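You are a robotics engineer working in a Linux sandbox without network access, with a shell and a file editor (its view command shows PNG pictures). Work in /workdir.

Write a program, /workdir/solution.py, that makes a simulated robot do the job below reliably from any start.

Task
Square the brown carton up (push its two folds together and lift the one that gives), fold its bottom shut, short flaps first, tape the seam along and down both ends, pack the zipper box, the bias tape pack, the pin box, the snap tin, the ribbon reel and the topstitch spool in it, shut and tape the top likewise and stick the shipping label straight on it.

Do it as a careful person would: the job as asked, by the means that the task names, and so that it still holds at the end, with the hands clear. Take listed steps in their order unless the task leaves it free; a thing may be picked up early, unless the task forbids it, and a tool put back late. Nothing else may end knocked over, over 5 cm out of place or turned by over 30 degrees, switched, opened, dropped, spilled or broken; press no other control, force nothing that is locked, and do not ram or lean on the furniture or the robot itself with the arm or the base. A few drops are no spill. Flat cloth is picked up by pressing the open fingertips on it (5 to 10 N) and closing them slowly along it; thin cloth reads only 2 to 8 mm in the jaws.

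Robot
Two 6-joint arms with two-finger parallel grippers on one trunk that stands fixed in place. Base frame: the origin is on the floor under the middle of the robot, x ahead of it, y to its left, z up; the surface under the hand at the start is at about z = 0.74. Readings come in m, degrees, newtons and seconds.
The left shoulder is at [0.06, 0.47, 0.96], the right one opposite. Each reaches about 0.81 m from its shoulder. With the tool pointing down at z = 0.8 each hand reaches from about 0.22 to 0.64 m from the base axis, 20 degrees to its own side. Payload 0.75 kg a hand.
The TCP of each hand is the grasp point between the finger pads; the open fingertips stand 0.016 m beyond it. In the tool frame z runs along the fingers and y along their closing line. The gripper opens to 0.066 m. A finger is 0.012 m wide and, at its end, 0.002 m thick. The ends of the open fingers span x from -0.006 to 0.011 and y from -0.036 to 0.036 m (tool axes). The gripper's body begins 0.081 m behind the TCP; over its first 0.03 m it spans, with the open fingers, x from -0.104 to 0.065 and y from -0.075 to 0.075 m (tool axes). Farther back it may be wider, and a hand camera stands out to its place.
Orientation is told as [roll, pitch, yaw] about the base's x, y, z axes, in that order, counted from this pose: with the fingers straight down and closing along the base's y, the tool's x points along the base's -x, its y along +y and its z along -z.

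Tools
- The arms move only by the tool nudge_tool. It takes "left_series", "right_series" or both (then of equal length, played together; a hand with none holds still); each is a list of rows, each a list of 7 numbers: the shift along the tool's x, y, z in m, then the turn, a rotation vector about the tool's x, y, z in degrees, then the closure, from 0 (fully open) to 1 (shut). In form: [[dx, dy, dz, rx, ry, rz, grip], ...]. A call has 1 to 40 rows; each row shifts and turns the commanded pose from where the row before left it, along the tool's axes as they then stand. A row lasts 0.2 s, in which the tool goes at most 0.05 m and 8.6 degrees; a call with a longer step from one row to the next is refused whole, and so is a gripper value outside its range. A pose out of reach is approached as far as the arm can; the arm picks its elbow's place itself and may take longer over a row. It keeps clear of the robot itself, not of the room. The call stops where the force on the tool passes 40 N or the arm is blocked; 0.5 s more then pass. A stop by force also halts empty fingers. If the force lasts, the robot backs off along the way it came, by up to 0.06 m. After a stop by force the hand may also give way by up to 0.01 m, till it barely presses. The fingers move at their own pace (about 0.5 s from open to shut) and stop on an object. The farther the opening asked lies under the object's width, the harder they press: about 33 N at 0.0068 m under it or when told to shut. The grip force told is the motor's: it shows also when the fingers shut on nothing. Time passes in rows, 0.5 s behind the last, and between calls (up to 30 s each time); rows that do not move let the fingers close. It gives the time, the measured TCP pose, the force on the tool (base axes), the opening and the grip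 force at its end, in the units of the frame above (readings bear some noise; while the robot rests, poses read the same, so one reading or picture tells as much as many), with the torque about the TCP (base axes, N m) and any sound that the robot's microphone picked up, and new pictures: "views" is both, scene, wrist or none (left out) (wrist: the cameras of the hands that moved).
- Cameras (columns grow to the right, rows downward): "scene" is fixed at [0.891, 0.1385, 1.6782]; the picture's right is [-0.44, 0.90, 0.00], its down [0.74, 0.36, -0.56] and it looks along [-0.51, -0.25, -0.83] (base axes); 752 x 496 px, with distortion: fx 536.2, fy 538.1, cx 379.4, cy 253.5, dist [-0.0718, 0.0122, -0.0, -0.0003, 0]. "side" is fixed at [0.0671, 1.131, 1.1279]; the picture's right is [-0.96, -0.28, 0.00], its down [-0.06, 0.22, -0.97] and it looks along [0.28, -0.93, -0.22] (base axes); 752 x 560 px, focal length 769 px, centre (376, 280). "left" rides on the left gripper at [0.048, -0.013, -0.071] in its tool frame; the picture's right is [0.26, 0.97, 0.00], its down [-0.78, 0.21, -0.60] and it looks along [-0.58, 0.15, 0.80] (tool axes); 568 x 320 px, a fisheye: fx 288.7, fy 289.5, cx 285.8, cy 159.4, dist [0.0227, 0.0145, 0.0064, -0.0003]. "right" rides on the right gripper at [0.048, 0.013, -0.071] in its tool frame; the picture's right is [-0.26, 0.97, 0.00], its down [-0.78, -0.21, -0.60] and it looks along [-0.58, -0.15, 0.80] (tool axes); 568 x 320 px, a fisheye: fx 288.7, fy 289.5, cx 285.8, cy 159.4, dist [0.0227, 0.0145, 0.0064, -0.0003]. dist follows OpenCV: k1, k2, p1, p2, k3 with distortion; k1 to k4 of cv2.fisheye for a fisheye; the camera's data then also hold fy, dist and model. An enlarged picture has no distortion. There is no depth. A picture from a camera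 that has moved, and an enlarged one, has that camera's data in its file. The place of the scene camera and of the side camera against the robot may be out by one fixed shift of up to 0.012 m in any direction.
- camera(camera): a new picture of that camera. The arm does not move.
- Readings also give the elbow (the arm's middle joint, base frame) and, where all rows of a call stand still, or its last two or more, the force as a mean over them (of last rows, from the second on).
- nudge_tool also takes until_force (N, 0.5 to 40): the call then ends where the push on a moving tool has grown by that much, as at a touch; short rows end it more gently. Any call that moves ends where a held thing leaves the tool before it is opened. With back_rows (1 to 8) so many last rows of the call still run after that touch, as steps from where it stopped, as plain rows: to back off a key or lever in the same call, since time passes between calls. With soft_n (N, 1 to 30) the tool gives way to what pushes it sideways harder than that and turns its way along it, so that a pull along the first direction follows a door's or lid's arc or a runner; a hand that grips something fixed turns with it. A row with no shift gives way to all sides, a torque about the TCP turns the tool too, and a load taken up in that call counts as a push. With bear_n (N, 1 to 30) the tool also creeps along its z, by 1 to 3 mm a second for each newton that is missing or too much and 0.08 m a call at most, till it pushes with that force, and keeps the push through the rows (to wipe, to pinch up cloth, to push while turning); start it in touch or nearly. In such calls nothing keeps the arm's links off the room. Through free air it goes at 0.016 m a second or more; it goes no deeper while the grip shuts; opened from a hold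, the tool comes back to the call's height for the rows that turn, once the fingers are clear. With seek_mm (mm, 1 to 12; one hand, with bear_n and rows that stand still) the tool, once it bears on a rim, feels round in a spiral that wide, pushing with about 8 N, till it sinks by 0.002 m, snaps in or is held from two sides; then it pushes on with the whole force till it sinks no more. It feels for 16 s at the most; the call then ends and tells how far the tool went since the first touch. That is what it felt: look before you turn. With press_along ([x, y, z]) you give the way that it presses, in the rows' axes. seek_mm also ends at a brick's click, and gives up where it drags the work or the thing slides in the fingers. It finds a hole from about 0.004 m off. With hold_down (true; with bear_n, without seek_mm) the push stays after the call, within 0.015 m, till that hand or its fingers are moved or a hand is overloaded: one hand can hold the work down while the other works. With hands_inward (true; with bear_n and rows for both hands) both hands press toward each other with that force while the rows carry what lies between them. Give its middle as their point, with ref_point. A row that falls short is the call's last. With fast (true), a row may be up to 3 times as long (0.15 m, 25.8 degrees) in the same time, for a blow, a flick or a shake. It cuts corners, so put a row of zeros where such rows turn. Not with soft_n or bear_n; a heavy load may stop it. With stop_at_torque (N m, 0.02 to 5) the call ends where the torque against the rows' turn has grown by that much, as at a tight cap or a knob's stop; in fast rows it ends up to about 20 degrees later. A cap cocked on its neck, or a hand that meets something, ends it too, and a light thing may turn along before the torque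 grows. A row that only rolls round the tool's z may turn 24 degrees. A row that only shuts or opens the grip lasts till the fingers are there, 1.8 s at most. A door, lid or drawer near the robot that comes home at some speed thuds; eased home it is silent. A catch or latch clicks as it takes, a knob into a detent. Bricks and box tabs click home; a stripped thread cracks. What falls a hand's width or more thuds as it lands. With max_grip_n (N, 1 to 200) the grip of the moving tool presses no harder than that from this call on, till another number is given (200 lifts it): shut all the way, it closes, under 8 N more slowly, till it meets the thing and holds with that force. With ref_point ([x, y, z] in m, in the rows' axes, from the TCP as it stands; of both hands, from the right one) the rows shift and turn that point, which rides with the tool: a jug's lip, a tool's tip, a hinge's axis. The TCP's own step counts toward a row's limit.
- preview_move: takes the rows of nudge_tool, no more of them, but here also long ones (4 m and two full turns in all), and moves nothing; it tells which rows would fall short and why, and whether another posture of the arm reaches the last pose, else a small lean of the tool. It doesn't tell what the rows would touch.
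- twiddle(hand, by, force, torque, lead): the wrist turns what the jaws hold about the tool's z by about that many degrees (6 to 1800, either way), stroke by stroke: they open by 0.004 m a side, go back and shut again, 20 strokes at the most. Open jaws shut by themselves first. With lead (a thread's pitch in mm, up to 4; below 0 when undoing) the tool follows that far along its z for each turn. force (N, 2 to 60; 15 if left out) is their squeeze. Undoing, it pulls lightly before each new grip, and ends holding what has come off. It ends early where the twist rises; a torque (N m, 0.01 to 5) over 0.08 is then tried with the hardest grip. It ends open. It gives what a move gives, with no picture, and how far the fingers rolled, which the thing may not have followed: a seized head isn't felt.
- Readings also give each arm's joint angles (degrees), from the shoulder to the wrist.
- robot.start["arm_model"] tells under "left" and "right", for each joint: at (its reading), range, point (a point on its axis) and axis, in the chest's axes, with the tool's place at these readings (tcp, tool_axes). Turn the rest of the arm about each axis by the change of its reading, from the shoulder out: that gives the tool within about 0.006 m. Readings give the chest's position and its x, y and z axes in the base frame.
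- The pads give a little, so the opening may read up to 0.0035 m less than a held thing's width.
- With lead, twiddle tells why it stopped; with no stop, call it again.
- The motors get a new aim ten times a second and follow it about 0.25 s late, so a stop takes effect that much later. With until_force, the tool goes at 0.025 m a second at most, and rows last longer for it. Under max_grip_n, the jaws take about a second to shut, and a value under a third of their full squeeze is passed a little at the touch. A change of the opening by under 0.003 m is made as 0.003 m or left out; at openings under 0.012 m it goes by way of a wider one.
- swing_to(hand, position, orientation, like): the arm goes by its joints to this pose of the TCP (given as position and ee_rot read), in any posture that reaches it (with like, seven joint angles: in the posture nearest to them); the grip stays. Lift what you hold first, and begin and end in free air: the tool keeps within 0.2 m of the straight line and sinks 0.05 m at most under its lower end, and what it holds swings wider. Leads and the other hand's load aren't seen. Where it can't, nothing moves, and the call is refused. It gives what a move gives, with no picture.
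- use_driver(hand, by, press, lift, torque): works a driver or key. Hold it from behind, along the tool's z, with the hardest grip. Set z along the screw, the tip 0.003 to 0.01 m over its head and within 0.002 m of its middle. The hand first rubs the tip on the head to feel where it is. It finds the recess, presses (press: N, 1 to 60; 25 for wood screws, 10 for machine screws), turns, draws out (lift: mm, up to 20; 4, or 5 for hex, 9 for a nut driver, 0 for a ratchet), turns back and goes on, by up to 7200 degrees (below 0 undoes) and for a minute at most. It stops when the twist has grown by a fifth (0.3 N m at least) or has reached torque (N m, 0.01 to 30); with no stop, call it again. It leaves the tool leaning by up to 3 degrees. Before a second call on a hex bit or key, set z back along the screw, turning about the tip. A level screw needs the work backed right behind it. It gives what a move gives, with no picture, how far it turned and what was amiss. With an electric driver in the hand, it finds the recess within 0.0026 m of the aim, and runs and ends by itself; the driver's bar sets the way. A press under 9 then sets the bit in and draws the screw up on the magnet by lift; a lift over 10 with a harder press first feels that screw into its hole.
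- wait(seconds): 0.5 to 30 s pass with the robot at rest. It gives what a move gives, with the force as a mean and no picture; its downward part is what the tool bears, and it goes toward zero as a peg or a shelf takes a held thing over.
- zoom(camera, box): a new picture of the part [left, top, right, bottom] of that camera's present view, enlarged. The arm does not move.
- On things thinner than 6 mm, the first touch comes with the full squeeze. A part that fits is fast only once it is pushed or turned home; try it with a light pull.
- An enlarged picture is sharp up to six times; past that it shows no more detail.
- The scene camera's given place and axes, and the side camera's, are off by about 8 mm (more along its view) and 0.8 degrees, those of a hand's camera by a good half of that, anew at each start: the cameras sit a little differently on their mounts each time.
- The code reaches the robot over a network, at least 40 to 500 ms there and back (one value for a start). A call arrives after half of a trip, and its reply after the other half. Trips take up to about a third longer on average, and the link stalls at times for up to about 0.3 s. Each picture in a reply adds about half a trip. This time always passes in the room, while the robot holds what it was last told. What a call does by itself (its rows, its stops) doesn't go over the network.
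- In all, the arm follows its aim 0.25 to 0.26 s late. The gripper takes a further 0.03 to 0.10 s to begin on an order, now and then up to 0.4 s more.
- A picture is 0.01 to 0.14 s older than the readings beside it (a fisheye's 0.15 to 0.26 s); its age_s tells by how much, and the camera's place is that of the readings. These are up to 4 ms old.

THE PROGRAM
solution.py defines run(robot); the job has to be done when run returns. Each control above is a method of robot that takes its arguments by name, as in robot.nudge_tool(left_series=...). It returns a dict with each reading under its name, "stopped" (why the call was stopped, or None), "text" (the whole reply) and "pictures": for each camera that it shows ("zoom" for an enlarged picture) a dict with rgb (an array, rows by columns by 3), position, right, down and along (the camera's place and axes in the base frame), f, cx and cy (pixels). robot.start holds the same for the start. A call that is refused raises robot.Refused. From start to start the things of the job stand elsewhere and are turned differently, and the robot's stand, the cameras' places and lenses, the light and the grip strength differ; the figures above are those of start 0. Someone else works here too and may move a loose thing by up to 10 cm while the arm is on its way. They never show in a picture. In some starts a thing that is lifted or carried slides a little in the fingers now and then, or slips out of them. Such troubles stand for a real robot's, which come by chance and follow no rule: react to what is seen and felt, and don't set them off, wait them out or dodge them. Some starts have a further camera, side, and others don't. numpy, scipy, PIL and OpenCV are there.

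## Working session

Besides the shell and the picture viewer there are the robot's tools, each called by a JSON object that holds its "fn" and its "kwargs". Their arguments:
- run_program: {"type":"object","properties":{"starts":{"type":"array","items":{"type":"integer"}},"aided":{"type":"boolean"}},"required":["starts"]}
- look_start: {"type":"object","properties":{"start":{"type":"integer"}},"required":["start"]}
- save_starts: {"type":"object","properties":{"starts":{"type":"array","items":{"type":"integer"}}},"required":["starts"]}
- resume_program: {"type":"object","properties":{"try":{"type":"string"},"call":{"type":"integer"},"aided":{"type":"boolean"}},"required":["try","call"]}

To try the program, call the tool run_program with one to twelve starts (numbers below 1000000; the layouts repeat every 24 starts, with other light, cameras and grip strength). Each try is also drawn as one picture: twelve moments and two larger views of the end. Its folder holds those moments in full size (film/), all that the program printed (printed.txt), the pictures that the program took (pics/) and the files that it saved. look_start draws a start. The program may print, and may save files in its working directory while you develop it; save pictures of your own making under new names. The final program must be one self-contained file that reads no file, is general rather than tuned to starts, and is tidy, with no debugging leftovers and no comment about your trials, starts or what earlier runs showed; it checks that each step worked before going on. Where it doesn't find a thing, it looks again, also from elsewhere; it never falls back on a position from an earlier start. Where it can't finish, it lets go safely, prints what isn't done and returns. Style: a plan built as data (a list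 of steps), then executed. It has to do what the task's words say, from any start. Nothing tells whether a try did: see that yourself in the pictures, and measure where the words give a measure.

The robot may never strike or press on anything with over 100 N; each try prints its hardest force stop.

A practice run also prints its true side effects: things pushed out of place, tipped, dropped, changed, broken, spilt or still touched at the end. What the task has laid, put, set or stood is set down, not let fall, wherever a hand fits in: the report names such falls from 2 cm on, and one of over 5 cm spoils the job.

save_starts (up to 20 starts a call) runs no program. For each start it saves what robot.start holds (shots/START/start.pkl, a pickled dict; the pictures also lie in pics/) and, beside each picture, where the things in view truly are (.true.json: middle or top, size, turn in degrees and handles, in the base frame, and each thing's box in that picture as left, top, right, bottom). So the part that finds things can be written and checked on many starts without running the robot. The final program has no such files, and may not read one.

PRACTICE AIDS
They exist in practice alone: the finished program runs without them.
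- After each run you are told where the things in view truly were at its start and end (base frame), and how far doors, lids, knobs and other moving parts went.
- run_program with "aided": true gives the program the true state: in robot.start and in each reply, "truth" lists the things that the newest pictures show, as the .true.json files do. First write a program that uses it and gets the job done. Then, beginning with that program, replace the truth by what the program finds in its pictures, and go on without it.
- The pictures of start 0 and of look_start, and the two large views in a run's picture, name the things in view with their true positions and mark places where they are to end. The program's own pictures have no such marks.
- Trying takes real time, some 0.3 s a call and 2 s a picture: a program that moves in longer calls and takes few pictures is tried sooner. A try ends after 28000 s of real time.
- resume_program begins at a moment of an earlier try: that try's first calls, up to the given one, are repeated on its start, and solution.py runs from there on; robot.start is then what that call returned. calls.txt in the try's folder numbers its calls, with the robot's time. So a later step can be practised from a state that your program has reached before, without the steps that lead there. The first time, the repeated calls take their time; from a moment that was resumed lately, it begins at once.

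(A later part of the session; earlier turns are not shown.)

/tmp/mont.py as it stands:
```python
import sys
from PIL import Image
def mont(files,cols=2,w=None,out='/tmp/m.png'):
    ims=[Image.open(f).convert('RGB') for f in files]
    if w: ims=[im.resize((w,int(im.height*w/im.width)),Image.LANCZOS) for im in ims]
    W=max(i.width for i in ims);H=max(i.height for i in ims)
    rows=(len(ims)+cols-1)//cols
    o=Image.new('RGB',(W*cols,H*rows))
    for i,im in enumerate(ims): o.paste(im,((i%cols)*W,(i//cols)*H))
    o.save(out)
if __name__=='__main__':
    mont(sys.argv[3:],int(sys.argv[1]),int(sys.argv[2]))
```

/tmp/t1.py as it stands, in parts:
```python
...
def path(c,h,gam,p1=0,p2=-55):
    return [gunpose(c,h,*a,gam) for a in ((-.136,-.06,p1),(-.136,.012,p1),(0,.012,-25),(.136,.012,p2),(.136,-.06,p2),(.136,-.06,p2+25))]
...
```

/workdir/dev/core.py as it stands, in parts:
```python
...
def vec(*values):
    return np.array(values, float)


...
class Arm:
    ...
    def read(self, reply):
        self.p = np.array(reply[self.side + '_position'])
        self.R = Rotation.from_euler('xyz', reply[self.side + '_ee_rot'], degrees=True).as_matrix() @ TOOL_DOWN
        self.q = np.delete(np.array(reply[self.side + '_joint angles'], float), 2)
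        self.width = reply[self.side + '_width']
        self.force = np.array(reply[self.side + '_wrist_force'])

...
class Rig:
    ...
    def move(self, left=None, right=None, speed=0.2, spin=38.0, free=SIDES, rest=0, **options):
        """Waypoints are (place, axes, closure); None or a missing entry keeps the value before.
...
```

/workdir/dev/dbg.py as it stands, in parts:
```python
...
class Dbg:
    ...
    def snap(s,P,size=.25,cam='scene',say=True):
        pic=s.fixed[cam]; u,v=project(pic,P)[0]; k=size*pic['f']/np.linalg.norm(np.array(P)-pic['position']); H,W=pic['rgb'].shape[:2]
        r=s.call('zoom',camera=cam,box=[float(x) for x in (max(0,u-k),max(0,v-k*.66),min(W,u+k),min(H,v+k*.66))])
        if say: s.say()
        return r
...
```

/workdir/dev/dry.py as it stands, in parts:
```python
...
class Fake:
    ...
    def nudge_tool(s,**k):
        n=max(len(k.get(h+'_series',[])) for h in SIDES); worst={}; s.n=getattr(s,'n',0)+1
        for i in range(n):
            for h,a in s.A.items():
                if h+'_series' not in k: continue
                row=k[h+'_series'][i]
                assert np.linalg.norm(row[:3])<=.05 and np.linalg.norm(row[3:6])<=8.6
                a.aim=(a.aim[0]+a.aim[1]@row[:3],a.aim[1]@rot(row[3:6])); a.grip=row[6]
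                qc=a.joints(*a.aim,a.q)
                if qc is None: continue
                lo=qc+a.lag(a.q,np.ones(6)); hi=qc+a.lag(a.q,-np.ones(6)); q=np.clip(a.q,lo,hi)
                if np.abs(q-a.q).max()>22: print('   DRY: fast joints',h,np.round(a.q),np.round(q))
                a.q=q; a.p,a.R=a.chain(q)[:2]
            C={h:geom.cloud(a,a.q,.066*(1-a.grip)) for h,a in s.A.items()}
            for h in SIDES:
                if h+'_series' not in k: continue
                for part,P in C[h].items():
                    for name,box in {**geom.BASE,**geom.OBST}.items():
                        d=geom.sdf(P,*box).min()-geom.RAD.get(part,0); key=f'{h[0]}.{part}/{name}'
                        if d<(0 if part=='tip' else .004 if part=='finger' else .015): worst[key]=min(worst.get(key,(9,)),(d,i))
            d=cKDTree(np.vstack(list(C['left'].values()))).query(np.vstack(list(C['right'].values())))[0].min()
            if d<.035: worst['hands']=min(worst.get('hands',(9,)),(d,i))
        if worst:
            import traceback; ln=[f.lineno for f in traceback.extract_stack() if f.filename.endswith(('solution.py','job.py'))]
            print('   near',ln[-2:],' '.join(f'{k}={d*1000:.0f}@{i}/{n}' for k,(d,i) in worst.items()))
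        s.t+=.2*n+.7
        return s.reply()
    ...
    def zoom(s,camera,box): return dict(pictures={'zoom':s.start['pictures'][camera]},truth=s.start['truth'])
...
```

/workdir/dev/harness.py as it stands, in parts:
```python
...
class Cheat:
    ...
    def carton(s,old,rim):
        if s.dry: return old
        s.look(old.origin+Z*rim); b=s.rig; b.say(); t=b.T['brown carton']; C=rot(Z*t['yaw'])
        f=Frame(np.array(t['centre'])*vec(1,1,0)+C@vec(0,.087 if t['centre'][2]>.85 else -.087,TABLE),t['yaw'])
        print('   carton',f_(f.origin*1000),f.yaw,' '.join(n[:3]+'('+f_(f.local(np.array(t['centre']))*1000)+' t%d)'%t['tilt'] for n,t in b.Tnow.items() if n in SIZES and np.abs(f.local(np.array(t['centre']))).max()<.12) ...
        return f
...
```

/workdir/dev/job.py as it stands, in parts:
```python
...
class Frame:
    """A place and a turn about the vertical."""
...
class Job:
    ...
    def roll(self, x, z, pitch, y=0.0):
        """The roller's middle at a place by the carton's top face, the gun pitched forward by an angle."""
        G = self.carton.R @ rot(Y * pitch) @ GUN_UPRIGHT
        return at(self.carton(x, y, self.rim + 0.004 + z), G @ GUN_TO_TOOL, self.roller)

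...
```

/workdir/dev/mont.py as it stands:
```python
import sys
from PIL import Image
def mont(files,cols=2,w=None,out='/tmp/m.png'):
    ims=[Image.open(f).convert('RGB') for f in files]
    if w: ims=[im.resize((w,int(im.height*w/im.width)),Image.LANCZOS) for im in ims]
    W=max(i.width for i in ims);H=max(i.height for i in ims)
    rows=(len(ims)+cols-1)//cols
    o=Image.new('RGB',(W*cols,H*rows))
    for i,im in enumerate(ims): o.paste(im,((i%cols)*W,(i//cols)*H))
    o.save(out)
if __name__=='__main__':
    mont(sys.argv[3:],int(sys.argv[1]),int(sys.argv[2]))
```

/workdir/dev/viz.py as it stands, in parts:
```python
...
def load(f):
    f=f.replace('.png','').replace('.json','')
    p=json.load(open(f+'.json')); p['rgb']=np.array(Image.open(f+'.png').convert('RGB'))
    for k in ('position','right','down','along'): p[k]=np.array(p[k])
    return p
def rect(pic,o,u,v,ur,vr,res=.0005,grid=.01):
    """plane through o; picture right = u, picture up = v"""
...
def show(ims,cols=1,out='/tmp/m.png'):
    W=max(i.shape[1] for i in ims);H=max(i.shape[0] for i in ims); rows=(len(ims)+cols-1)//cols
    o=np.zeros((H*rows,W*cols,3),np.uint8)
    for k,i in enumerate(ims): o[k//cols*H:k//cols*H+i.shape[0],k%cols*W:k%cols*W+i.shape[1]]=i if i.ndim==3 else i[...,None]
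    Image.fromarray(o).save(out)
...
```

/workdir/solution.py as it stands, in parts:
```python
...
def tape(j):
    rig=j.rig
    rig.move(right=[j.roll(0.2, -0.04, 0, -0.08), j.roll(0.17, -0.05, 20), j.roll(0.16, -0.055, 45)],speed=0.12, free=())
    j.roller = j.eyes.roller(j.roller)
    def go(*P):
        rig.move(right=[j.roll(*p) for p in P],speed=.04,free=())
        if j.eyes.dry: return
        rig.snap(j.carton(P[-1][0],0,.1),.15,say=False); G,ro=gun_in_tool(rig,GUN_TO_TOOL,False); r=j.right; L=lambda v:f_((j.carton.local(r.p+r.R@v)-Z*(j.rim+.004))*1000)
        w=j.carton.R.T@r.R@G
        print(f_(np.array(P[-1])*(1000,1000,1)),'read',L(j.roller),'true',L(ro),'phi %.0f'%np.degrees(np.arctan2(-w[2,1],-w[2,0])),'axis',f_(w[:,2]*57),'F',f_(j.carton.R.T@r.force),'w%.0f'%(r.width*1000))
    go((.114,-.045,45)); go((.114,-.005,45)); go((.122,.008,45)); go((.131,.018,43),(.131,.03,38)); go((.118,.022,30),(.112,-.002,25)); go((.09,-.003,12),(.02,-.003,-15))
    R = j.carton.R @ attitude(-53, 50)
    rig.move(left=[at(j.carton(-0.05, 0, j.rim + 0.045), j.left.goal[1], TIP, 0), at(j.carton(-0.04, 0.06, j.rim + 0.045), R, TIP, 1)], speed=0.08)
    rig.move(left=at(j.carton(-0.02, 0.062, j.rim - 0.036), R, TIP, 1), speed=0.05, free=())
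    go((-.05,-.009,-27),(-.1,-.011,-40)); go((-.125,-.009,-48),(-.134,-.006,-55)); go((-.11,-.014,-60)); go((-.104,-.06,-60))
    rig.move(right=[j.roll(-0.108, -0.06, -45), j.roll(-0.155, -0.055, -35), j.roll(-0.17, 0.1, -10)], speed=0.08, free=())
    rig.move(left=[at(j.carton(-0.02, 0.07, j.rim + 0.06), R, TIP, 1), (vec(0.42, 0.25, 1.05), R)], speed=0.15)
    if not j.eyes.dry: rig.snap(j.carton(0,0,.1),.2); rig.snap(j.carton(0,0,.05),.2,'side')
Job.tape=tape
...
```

View /tmp/m.png

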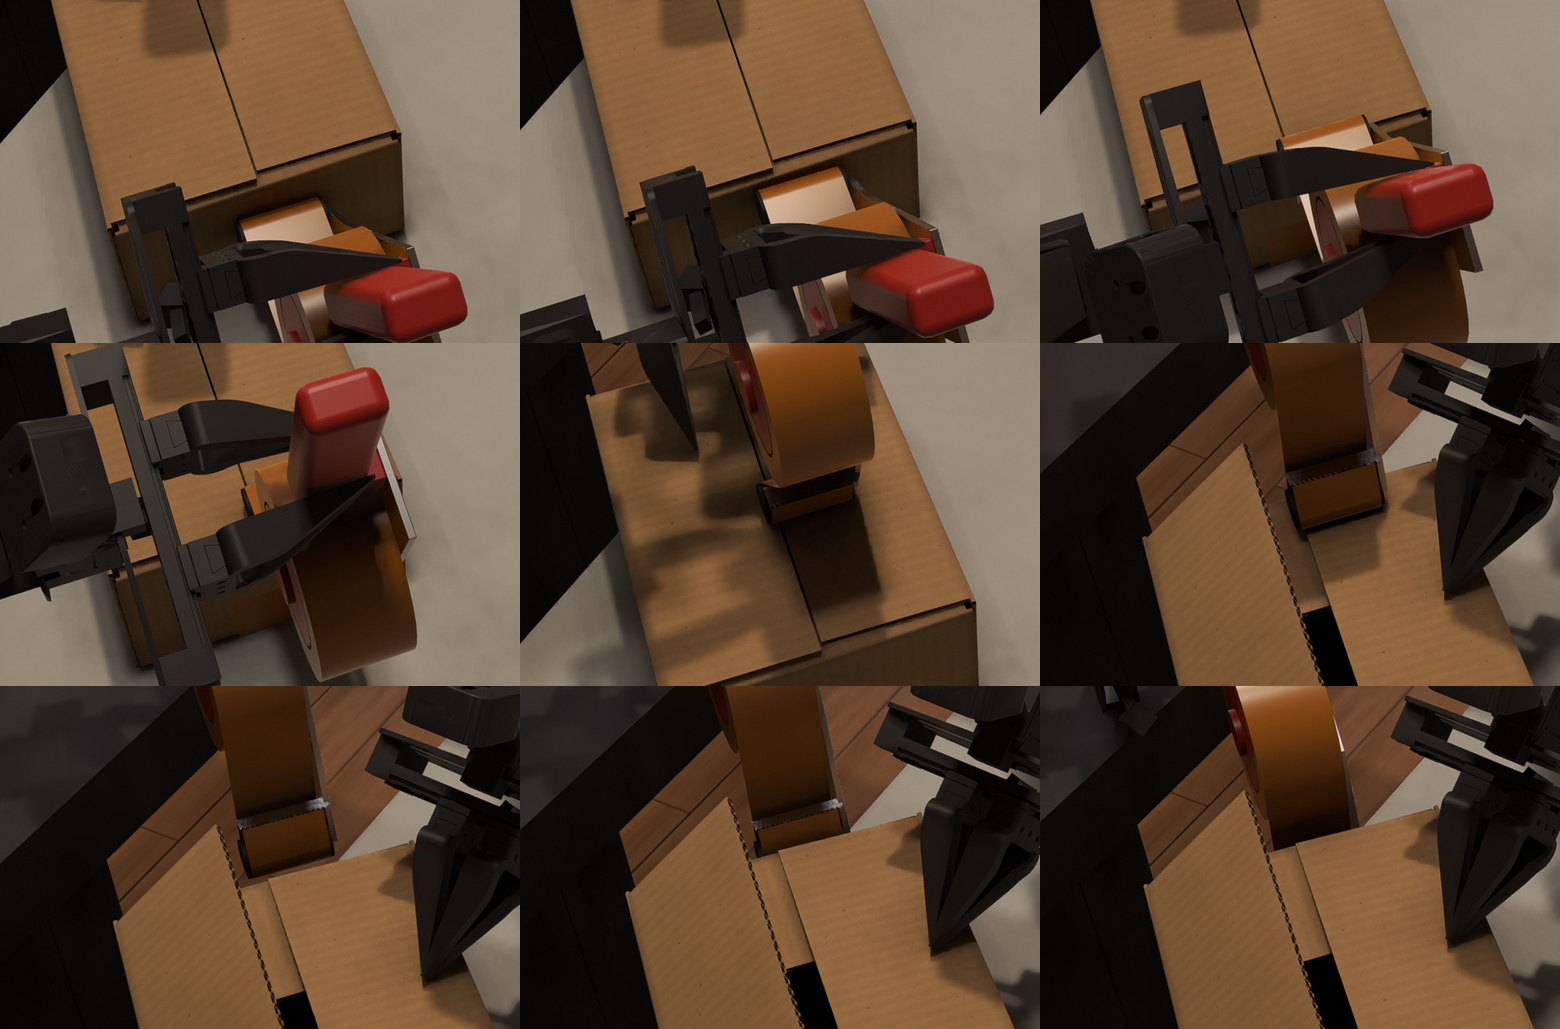

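```bash
cd /workdir; for r in 049 051 052 053; do echo "=== $r"; grep -E "NOTE|^ *gun: roller|^[-0-9a-z]+ roller|STOP" runs/${r}_start23/printed.txt | sed -E 's/ r p=.*F=/ F=/; s/ q=.*//; s/in tool.*phi/phi/' | cut -c1-110 | paste -sd' ' | sed 's/  */ /g' | fold -w 230; done; P=runs/063_start23/pics; python3 dev/mont.py 2 700 $(ls $P/*zoom.png | tail -2)
```

```text
=== 049
pre roller 161,-1,-66 [119]pre F=6,1,-5 w=22 wall roller 137,-2,-66 [120]wall F=6,-1,-6 w=22 gun: roller 562,-223,867 phi -11 up roller 135,0,-10 [122]up F=2,-2,-7 w=22 gun: roller 564,-221,923 phi -11 NOTE 124 heard: rip, rip top
 roller 22,3,8 [124]top F=4,2,0 w=22 gun: roller 469,-155,941 phi -12 lift roller 20,2,47 [127]lift F=1,0,-7 w=22 gun: roller 468,-155,981 phi -12
=== 051
-3 roller 138,-2,-25 [120]-3 F=2,-2,-8 w=22 8 roller 137,-2,-28 [125]8 F=2,-3,-6 w=22 18 roller 136,-1,-28 [130]18 F=3,-2,-7 w=22 28 roller 135,-2,-30 [135]28 F=2,-2,-7 w=22
=== 052
18 roller 123,-2,-30 [120]18 F=2,-2,-8 w=23 36 roller 135,-2,-32 [125]36 F=2,-3,-6 w=22 STOP 127 stopped in row 5 (right hand): the arm was blocked; the commanded pose is now the measured one 45 roller 135,2,-14 [130]45 F=3,-1,-7 
w=22 STOP 132 stopped in row 4 (right hand): the arm was blocked; the commanded pose is now the measured one NOTE 135 heard: rip 45 roller 125,1,-13 [135]45 F=3,-1,-8 w=23 STOP 137 stopped in row 5 (right hand): the arm was blocke
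d; the commanded pose is now the measured one
=== 053
 NOTE 140 heard: rip, rip end roller -117,1,-1 [140]end F=-1,-4,-4 w=22 gun: roller 356,-55,939 phi -46 NOTE 142 heard: snap leg roller -121,1,-64 [142]leg F=-2,2,-2 w=22 gun: roller 349,-47,872 phi -61 -50 roller -123,0,-69 [144]
-50 F=-1,5,-7 w=22 -40 roller -125,0,-68 [145]-40 F=0,5,-6 w=22 -30 roller -130,1,-61 [146]-30 F=-2,7,-4 w=22 off roller -171,1,-64 [147]off F=-1,-4,-3 w=22 up roller -170,1,55 [148]up F=0,1,-6 w=22 gun: roller 310,-25,992 phi -19
```

View /tmp/m.png

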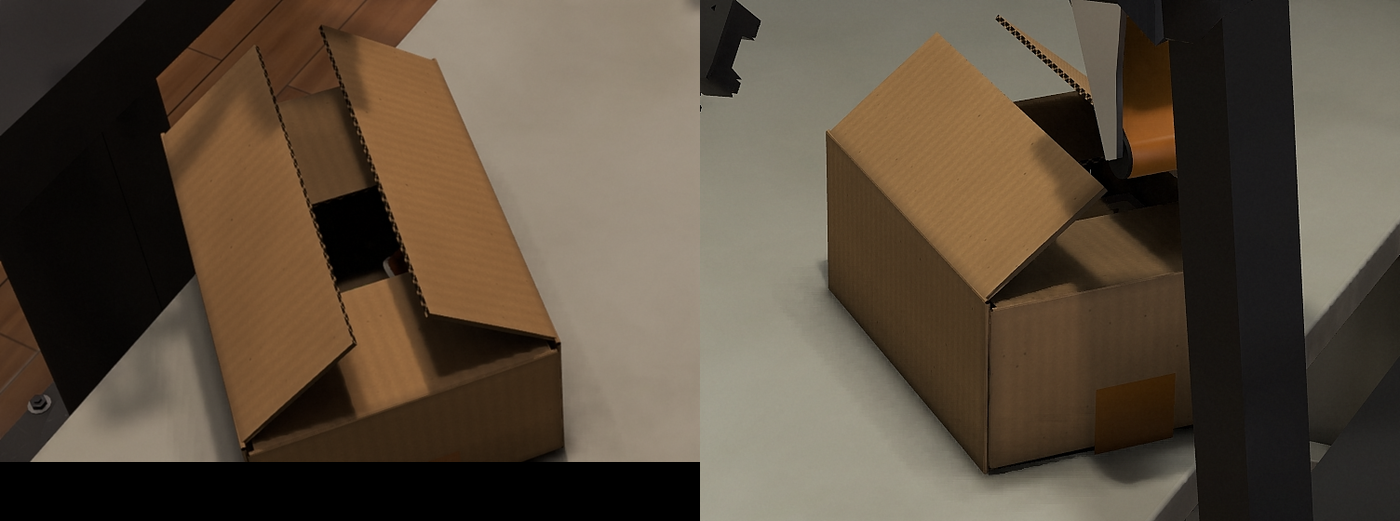

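```bash
cd /workdir; python3 - <<'E'
s=open('solution.py').read()
a=s.index("    go((.114,-.045,45))"); b=s.index("    R = j.carton.R")
s=s[:a]+"""    go((.15,-.028,45,-.004),(.111,-.028,45,-.004)); go((.111,-.012,45,-.004)); go((.111,.003,45,-.006)); go((.114,.016,45,-.008)); go((.122,.026,42,-.01)); go((.118,.022,32,-.012),(.112,-.002,25,-.013)); go((.09,-.003,12,-.013)); go((.06,-.003,-2,-.013)); go((.02,-.003,-15,-.013))
"""+s[b:]
s=s.replace("np.array(P[-1])*","np.array(P[-1][:3])*")
s=s.replace("go((-.05,-.009,-27),(-.1,-.011,-40)); go((-.125,-.009,-48),(-.134,-.006,-55)); go((-.11,-.014,-60)); go((-.104,-.06,-60))","go((-.05,-.009,-27,-.014),(-.1,-.011,-40,-.016)); go((-.122,-.009,-48,-.014),(-.126,-.006,-55,-.012)); go((-.106,-.012,-60,-.012)); go((-.1,-.045,-60,-.01))")
s=s.replace("j.roll(-0.108, -0.06, -45), j.roll(-0.155, -0.055, -35)","j.roll(-0.108, -0.045, -45,-.01), j.roll(-0.155, -0.045, -35)")
s=s.replace("rig.snap(j.carton(0,0,.1),.2)","rig.snap(j.carton(0,0,.07),.25)")
open('solution.py','w').write(s)
E
python3 dev/dry.py 23 2>&1 | cut -c1-200
```

```text
== tape [] call 369 t=0
   near [14, 9] hands=24@10/11
   near [24, 16] l.tip/box=-9@0/11 l.finger/box=3@0/11 hands=25@2/11
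   near [24, 17] l.tip/box=-30@8/9 l.finger/box=-20@8/9 l.rail/box=11@8/9
   near [18, 9] r.rail/robot=14@4/5
   near [24, 20] l.rail/box=12@0/17 l.tip/box=-28@0/17 l.finger/box=-18@0/17
== end call 387
dry ok, t=47
```

{"fn": "resume_program", "kwargs": {"try": "061_start23", "call": 369, "aided": true}}

```text
start 23: the program ran to its end; ended at 824 s after 34 calls; force stops 0; side effects: parcel gun is still touched; picture: runs/064_start23/film.png
truly, at the start (base frame, m): brown carton middle [0.477, -0.055, 0.742], turned -90.0 degrees; zipper box middle [0.337, 0.163, 0.754], turned -59.0 degrees; brown carton inside top [0.432, -0.055, 0.828], turned -90.0 degrees; bias tape pack middle [0.474, 0.132, 0.751], turned 70.0 degrees; pin box middle [0.558, 0.334, 0.752], turned 9.0 degrees; snap tin middle [0.445, 0.342, 0.755], turned 91.0 degrees; ribbon reel middle [0.467, 0.267, 0.754], turned 104.0 degrees; topstitch spool middle [0.377, 0.316, 0.768], turned 40.0 degrees; shipping label middle [0.672, 0.21, 0.815], turned -90.0 degrees; brown carton left bottom flap middle [0.387, -0.02, 0.749], turned to 0.0 degrees (shut 90.0, open 0.0); brown carton front bottom flap middle [0.383, -0.055, 0.742], turned to 0.0 degrees (shut 90.0, open 0.0); brown carton back bottom flap middle [0.383, -0.225, 0.752], turned to 0.0 degrees (shut 90.0, open 0.0); brown carton left wall middle [0.477, -0.02, 0.749], turned to 2.0 degrees (shut 90.0, open 0.0); brown carton right bottom flap middle [0.387, -0.26, 0.745], turned to -0.0 degrees (shut 90.0, open 0.0); brown carton back wall middle [0.477, -0.225, 0.752], turned to 178.0 degrees (shut 90.0, open 0.0); brown carton right wall middle [0.477, -0.26, 0.745], turned to 2.0 degrees (shut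 90.0, open 0.0)
truly, at the end (base frame, m): brown carton middle [0.474, -0.083, 0.792], turned -43.0 degrees; shipping label middle [0.672, 0.21, 0.815], turned -90.0 degrees; red tape gun middle [0.314, -0.027, 1.089], turned -36.0 degrees; brown carton left top flap middle [0.361, -0.095, 0.837], turned to 92.9 degrees (shut 90.0, open 0.0); brown carton front top flap middle [0.445, -0.115, 0.843], turned to 90.3 degrees (shut 90.0, open 0.0); brown carton left wall middle [0.328, -0.067, 0.792], turned to 87.8 degrees (shut 90.0, open 0.0); brown carton back top flap middle [0.39, -0.183, 0.843], turned to 89.6 degrees (shut 90.0, open 0.0); label feeder middle [0.698, 0.21, 0.777], turned -90.0 degrees; brown carton right top flap middle [0.474, -0.204, 0.837], turned to 92.7 degrees (shut 90.0, open 0.0); brown carton back wall middle [0.361, -0.215, 0.792], turned to 92.2 degrees (shut 90.0, open 0.0); brown carton left bottom flap middle [0.361, -0.095, 0.745], turned to 89.7 degrees (shut 90.0, open 0.0); brown carton front bottom flap middle [0.445, -0.115, 0.742], turned to 90.0 degrees (shut 90.0, open 0.0)
truly, parts that move: brown carton left bottom flap turns from 90 (shut) to 0 (open) degrees: 0 at the start, 0 to 89.8 on the way, 89.7 at the end; brown carton front bottom flap turns from 90 (shut) to 0 (open) degrees: 0 at the start, 0 to 90 on the way, 90 at the end; brown carton back bottom flap turns from 90 (shut) to 0 (open) degrees: 0 at the start, 0 to 90 on the way, 90 at the end; brown carton left wall turns from 90 (shut) to 0 (open) degrees: 2 at the start, 2 to 87.8 on the way, 87.8 at the end; brown carton right bottom flap turns from 90 (shut) to 0 (open) degrees: -0 at the start, -0 to 89.7 on the way, 89.7 at the end; brown carton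 back wall turns from 90 (shut) to 0 (open) degrees: 178 at the start, 92.2 to 178 on the way, 92.2 at the end; brown carton right wall turns from 90 (shut) to 0 (open) degrees: 2 at the start, 2 to 87.8 on the way, 87.8 at the end; brown carton left top flap turns from 90 (shut) to 0 (open) degrees: 92.9 at the start, 92.9 to 92.9 on the way, 92.9 at the end
== tape [] call 369 t=769
      gun: roller 534,-255,776 in tool 203,30,-10 turn -1,5,-1 w -62,-78,5 phi 43
   NOTE 372 heard: rip, snap, rip
111,-28,45 read 125,-6,-39 true 138,-1,-56 phi 35 axis 1,-57,3 F 7,3,-6 w23
111,-12,45 read 123,-6,-25 true 140,-1,-47 phi 33 axis 1,-57,3 F 7,3,-7 w23
111,3,45 read 122,-8,-10 true 138,0,-31 phi 34 axis 0,-57,3 F 7,3,-7 w24
114,16,45 read 122,-10,6 true 138,-6,-16 phi 35 axis 2,-57,3 F 0,0,-7 w24
122,26,42 read 128,-11,18 true 135,0,6 phi 36 axis 1,-57,1 F 3,1,-7 w22
   NOTE 382 heard: snap, rip
112,-2,25 read 132,-11,4 true 139,4,-9 phi 15 axis -5,-57,1 F 8,3,-3 w22
90,-3,12 read 106,-15,-12 true 138,-4,-21 phi -3 axis -1,-57,1 F 7,3,-6 w24
   NOTE 386 heard: rip
60,-3,-2 read 83,-16,-10 true 138,-4,-5 phi -25 axis 1,-57,1 F 9,4,-7 w27
   NOTE 388 heard: rip, rip
20,-3,-15 read 27,-8,2 true 57,-3,13 phi -30 axis 3,-57,2 F 2,4,-2 w24
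   NOTE 392 heard: rip, rip, rip
-100,-11,-40 read -95,-10,-7 true -87,-1,13 phi -51 axis 2,-57,1 F 2,-2,1 w23
-126,-6,-55 read -126,-11,-11 true -143,-1,-13 phi -54 axis 1,-57,1 F 3,-3,-2 w22
-106,-12,-60 read -113,-9,-18 true -135,-1,-25 phi -57 axis 2,-57,1 F -4,1,-1 w23
   NOTE 398 heard: snap, rip
-100,-45,-60 read -107,-6,-50 true -135,1,-65 phi -54 axis 2,-57,1 F -4,-1,0 w23
   NOTE 400 heard: snap, rip, snap
   [402] T carton(474,-83,792 yaw -43.0 tilt 90) gun(314,-27,1089 yaw -36.0 tilt 91)  bt=89 ft=90 lt=92 lw=87 rt=92
   [403] T carton(474,-83,792 yaw -43.0 tilt 90) gun(314,-27,1089 yaw -36.0 tilt 91)  bt=89 fb=90 ft=90 lb=89 lt=92 lw=87 rt=92
== end call 403
```

```bash
cd /workdir; P=runs/064_start23/pics; L=($(ls $P/*zoom.png | tail -15)); python3 dev/mont.py 3 520 ${L[3]} ${L[4]} ${L[8]} ${L[9]} ${L[10]} ${L[11]} ${L[12]} ${L[13]} ${L[14]}
```

```text
(no output)
```

View /tmp/m.png

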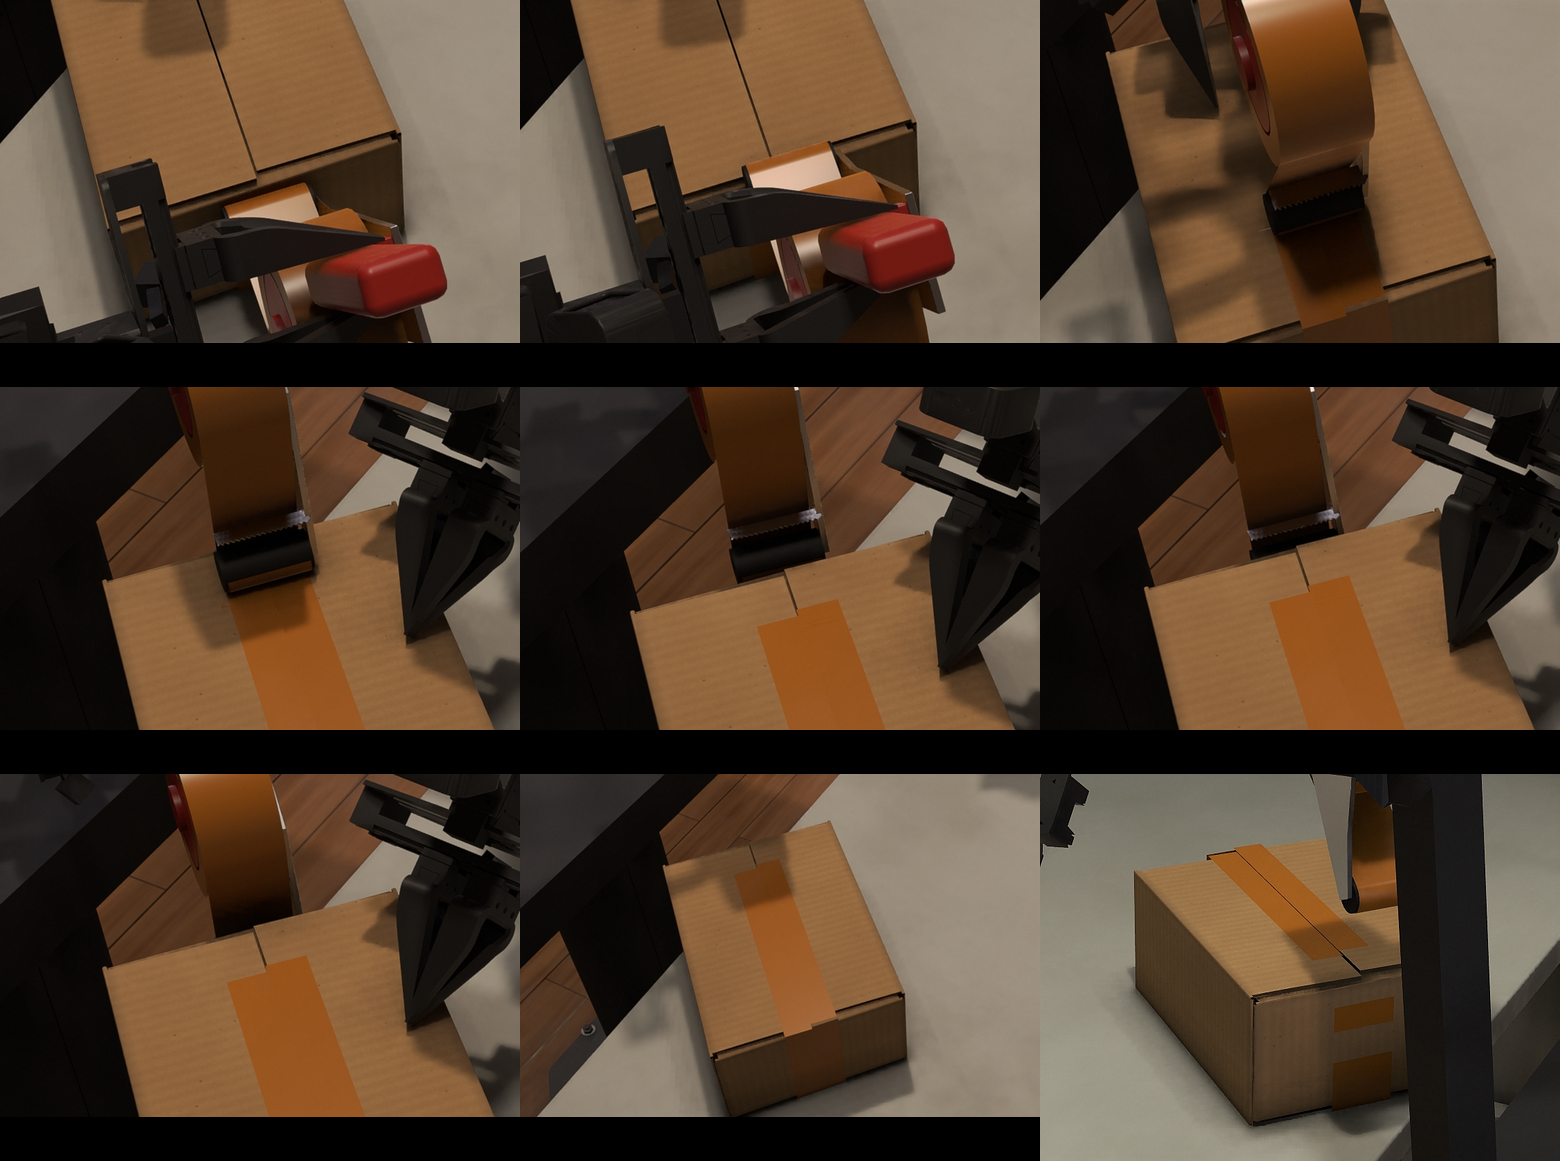

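```bash
cd /workdir
python3 - <<'E'
s=open('solution.py').read()
a=s.index("    go((.15,-.028,45"); b=s.index("    R = j.carton.R")
s=s[:a]+"""    go((.15,-.022,45,-.005),(.111,-.022,45,-.005)); go((.111,.02,45,-.007)); go((.112,.036,42,-.01)); go((.111,0,36,-.013)); go((.1,-.006,24,-.013),(.08,-.008,8,-.013)); go((.02,-.01,-18,-.013))
"""+s[b:]
a=s.index("    go((-.05,-.009"); b=s.index("    rig.move(right=[j.roll(-0.108")
s=s[:a]+"""    go((-.05,-.016,-26,-.014),(-.11,-.018,-30,-.016)); go((-.135,-.016,-34,-.014)); go((-.122,.004,-56,-.012)); go((-.092,0,-60,-.012)); go((-.088,-.04,-60,-.01))
"""+s[b:]
s=s.replace("j.roll(-0.108, -0.045, -45,-.01), j.roll(-0.155, -0.045, -35)","j.roll(-0.155, -0.04, -35)")
open('solution.py','w').write(s)
E
python3 dev/dry.py 23 2>&1 | cut -c1-200
```

```text
== tape [] call 369 t=0
   near [14, 9] hands=12@18/19
   near [24, 16] l.tip/box=-9@0/11 l.finger/box=3@0/11 hands=14@2/11
   near [24, 17] l.tip/box=-30@8/9 l.finger/box=-20@8/9 l.rail/box=11@8/9
   near [24, 20] l.rail/box=12@0/17 l.tip/box=-28@0/17 l.finger/box=-18@0/17
== end call 385
dry ok, t=45
```

{"fn": "resume_program", "kwargs": {"try": "061_start23", "call": 369, "aided": true}}

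```text
start 23: the program ran to its end; ended at 823 s after 30 calls; force stops 0; side effects: parcel gun is still touched; picture: runs/065_start23/film.png
truly, at the start (base frame, m): brown carton middle [0.477, -0.055, 0.742], turned -90.0 degrees; zipper box middle [0.337, 0.163, 0.754], turned -59.0 degrees; brown carton inside top [0.432, -0.055, 0.828], turned -90.0 degrees; bias tape pack middle [0.474, 0.132, 0.751], turned 70.0 degrees; pin box middle [0.558, 0.334, 0.752], turned 9.0 degrees; snap tin middle [0.445, 0.342, 0.755], turned 91.0 degrees; ribbon reel middle [0.467, 0.267, 0.754], turned 104.0 degrees; topstitch spool middle [0.377, 0.316, 0.768], turned 40.0 degrees; shipping label middle [0.672, 0.21, 0.815], turned -90.0 degrees; brown carton left bottom flap middle [0.387, -0.02, 0.749], turned to 0.0 degrees (shut 90.0, open 0.0); brown carton front bottom flap middle [0.383, -0.055, 0.742], turned to 0.0 degrees (shut 90.0, open 0.0); brown carton back bottom flap middle [0.383, -0.225, 0.752], turned to 0.0 degrees (shut 90.0, open 0.0); brown carton left wall middle [0.477, -0.02, 0.749], turned to 2.0 degrees (shut 90.0, open 0.0); brown carton right bottom flap middle [0.387, -0.26, 0.745], turned to -0.0 degrees (shut 90.0, open 0.0); brown carton back wall middle [0.477, -0.225, 0.752], turned to 178.0 degrees (shut 90.0, open 0.0); brown carton right wall middle [0.477, -0.26, 0.745], turned to 2.0 degrees (shut 90.0, open 0.0)
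truly, at the end (base frame, m): brown carton middle [0.483, -0.09, 0.792], turned -42.0 degrees; shipping label middle [0.672, 0.21, 0.815], turned -90.0 degrees; red tape gun middle [0.313, -0.029, 1.097], turned -53.0 degrees; brown carton left top flap middle [0.37, -0.104, 0.837], turned to 92.9 degrees (shut 90.0, open 0.0); brown carton front top flap middle [0.455, -0.122, 0.843], turned to 90.3 degrees (shut 90.0, open 0.0); brown carton left wall middle [0.337, -0.076, 0.792], turned to 87.8 degrees (shut 90.0, open 0.0); brown carton back top flap middle [0.401, -0.192, 0.843], turned to 90.3 degrees (shut 90.0, open 0.0); label feeder middle [0.698, 0.21, 0.777], turned -90.0 degrees; brown carton right top flap middle [0.486, -0.21, 0.837], turned to 92.7 degrees (shut 90.0, open 0.0); brown carton left bottom flap middle [0.37, -0.104, 0.745], turned to 89.7 degrees (shut 90.0, open 0.0); brown carton back wall middle [0.373, -0.224, 0.792], turned to 92.2 degrees (shut 90.0, open 0.0); brown carton front bottom flap middle [0.455, -0.122, 0.742], turned to 90.0 degrees (shut 90.0, open 0.0)
truly, parts that move: brown carton left bottom flap turns from 90 (shut) to 0 (open) degrees: 0 at the start, 0 to 89.8 on the way, 89.7 at the end; brown carton front bottom flap turns from 90 (shut) to 0 (open) degrees: 0 at the start, 0 to 90 on the way, 90 at the end; brown carton back bottom flap turns from 90 (shut) to 0 (open) degrees: 0 at the start, 0 to 90 on the way, 90 at the end; brown carton left wall turns from 90 (shut) to 0 (open) degrees: 2 at the start, 2 to 87.8 on the way, 87.8 at the end; brown carton right bottom flap turns from 90 (shut) to 0 (open) degrees: -0 at the start, -0 to 89.7 on the way, 89.7 at the end; brown carton back wall turns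 from 90 (shut) to 0 (open) degrees: 178 at the start, 92.2 to 178 on the way, 92.2 at the end; brown carton right wall turns from 90 (shut) to 0 (open) degrees: 2 at the start, 2 to 87.8 on the way, 87.8 at the end; brown carton left top flap turns from 90 (shut) to 0 (open) degrees: 92.9 at the start, 92.9 to 92.9 on the way, 92.9 at the end
== tape [] call 369 t=769
      gun: roller 534,-255,776 in tool 203,30,-10 turn -1,5,-1 w -62,-78,5 phi 43
   NOTE 372 heard: rip
111,-22,45 read 125,-7,-32 true 138,-3,-51 phi 35 axis 1,-57,3 F 7,4,-6 w23
111,20,45 read 122,-10,7 true 138,-5,-13 phi 34 axis 1,-57,3 F 6,3,-7 w23
112,36,42 read 115,-11,27 true 117,4,18 phi 38 axis 0,-57,1 F 5,3,-6 w22
   NOTE 378 heard: snap, rip
111,0,36 read 117,-10,10 true 111,1,11 phi 38 axis -1,-57,0 F 5,2,5 w22
   NOTE 380 heard: rip, rip, rip
80,-8,8 read 80,-7,5 true 60,-11,12 phi 13 axis 8,-56,0 F 3,3,3 w23
   NOTE 382 heard: rip
20,-10,-18 read 31,-3,6 true 23,0,12 phi -22 axis 0,-57,0 F 3,4,3 w22
   NOTE 386 heard: rip, rip, rip, rip
-110,-18,-30 read -99,-7,-7 true -94,-1,12 phi -41 axis 1,-57,0 F 3,-2,5 w23
   NOTE 388 heard: rip
-135,-16,-34 read -134,-9,-17 true -155,-3,-14 phi -33 axis 1,-57,1 F 2,-2,-2 w22
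-122,4,-56 read -120,-10,-2 true -146,0,-4 phi -54 axis 1,-57,1 F 2,-2,-2 w22
   NOTE 392 heard: rip
-92,0,-60 read -104,-5,-1 true -134,-1,-9 phi -56 axis 1,-57,0 F -7,1,3 w23
-88,-40,-60 read -103,4,-19 true -121,-1,-10 phi -66 axis 1,-57,0 F -12,-3,9 w22
   NOTE 396 heard: snap
   [398] T carton(483,-90,792 yaw -42.0 tilt 90) gun(313,-29,1097 yaw -53.0 tilt 87)  bt=90 ft=90 lt=92 lw=87 rt=92
   [399] T carton(483,-90,792 yaw -42.0 tilt 90) gun(313,-29,1097 yaw -53.0 tilt 88)  bt=90 fb=90 ft=90 lb=89 lt=92 lw=87 rt=92
== end call 399
```

```bash
cd /workdir; P=runs/065_start23/pics; L=($(ls $P/*zoom.png | tail -4)); python3 dev/mont.py 4 400 ${L[@]}
```

```text
(no output)
```

View /tmp/m.png

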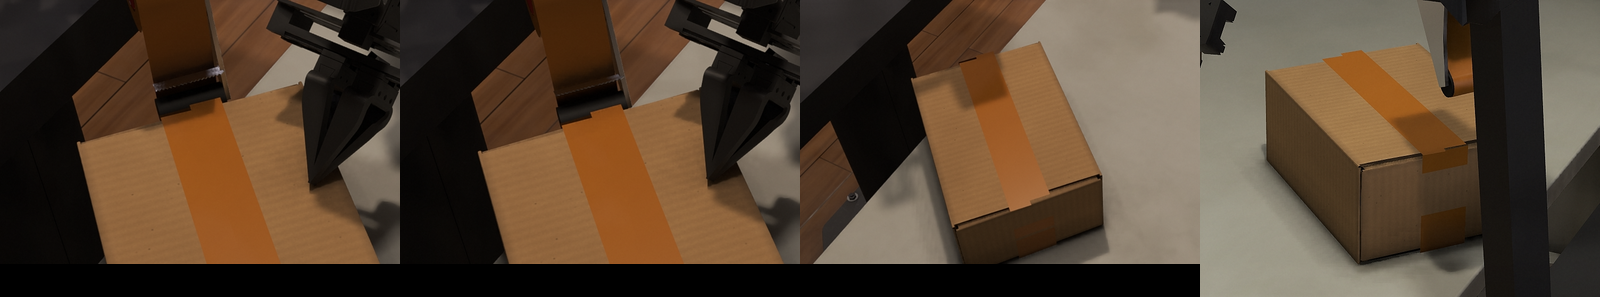

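```bash
cd /workdir; python3 - <<'E'
import sys,glob
sys.path.insert(0,'dev')
from viz import *
from job import Frame,vec
ims=[]
for run,c in (('060',(.414,-.148,-41)),('061',(.361,-.103,-38)),('064',(.415,-.147,-43)),('065',(.425,-.155,-42))):
    F=sorted(glob.glob(f'runs/{run}_start23/pics/*zoom.png')); f=F[-2] if run>'061' else F[-1]
    p=load(f); C=Frame(vec(c[0],c[1],.74),c[2])
    im=rect(p,C(.124,0,.105),C.R[:,1],vec(0,0,1),(-.07,.07),(-.115,.02),.0004,0); im=np.clip(im*1.8,0,255).astype(np.uint8)
    for z in range(0,110,10): cv2.line(im,(0,int((20+z)/.4)),(12,int((20+z)/.4)),(255,255,255))
    ims.append(im)
show(ims,4)
E
```

```text
(no output)
```

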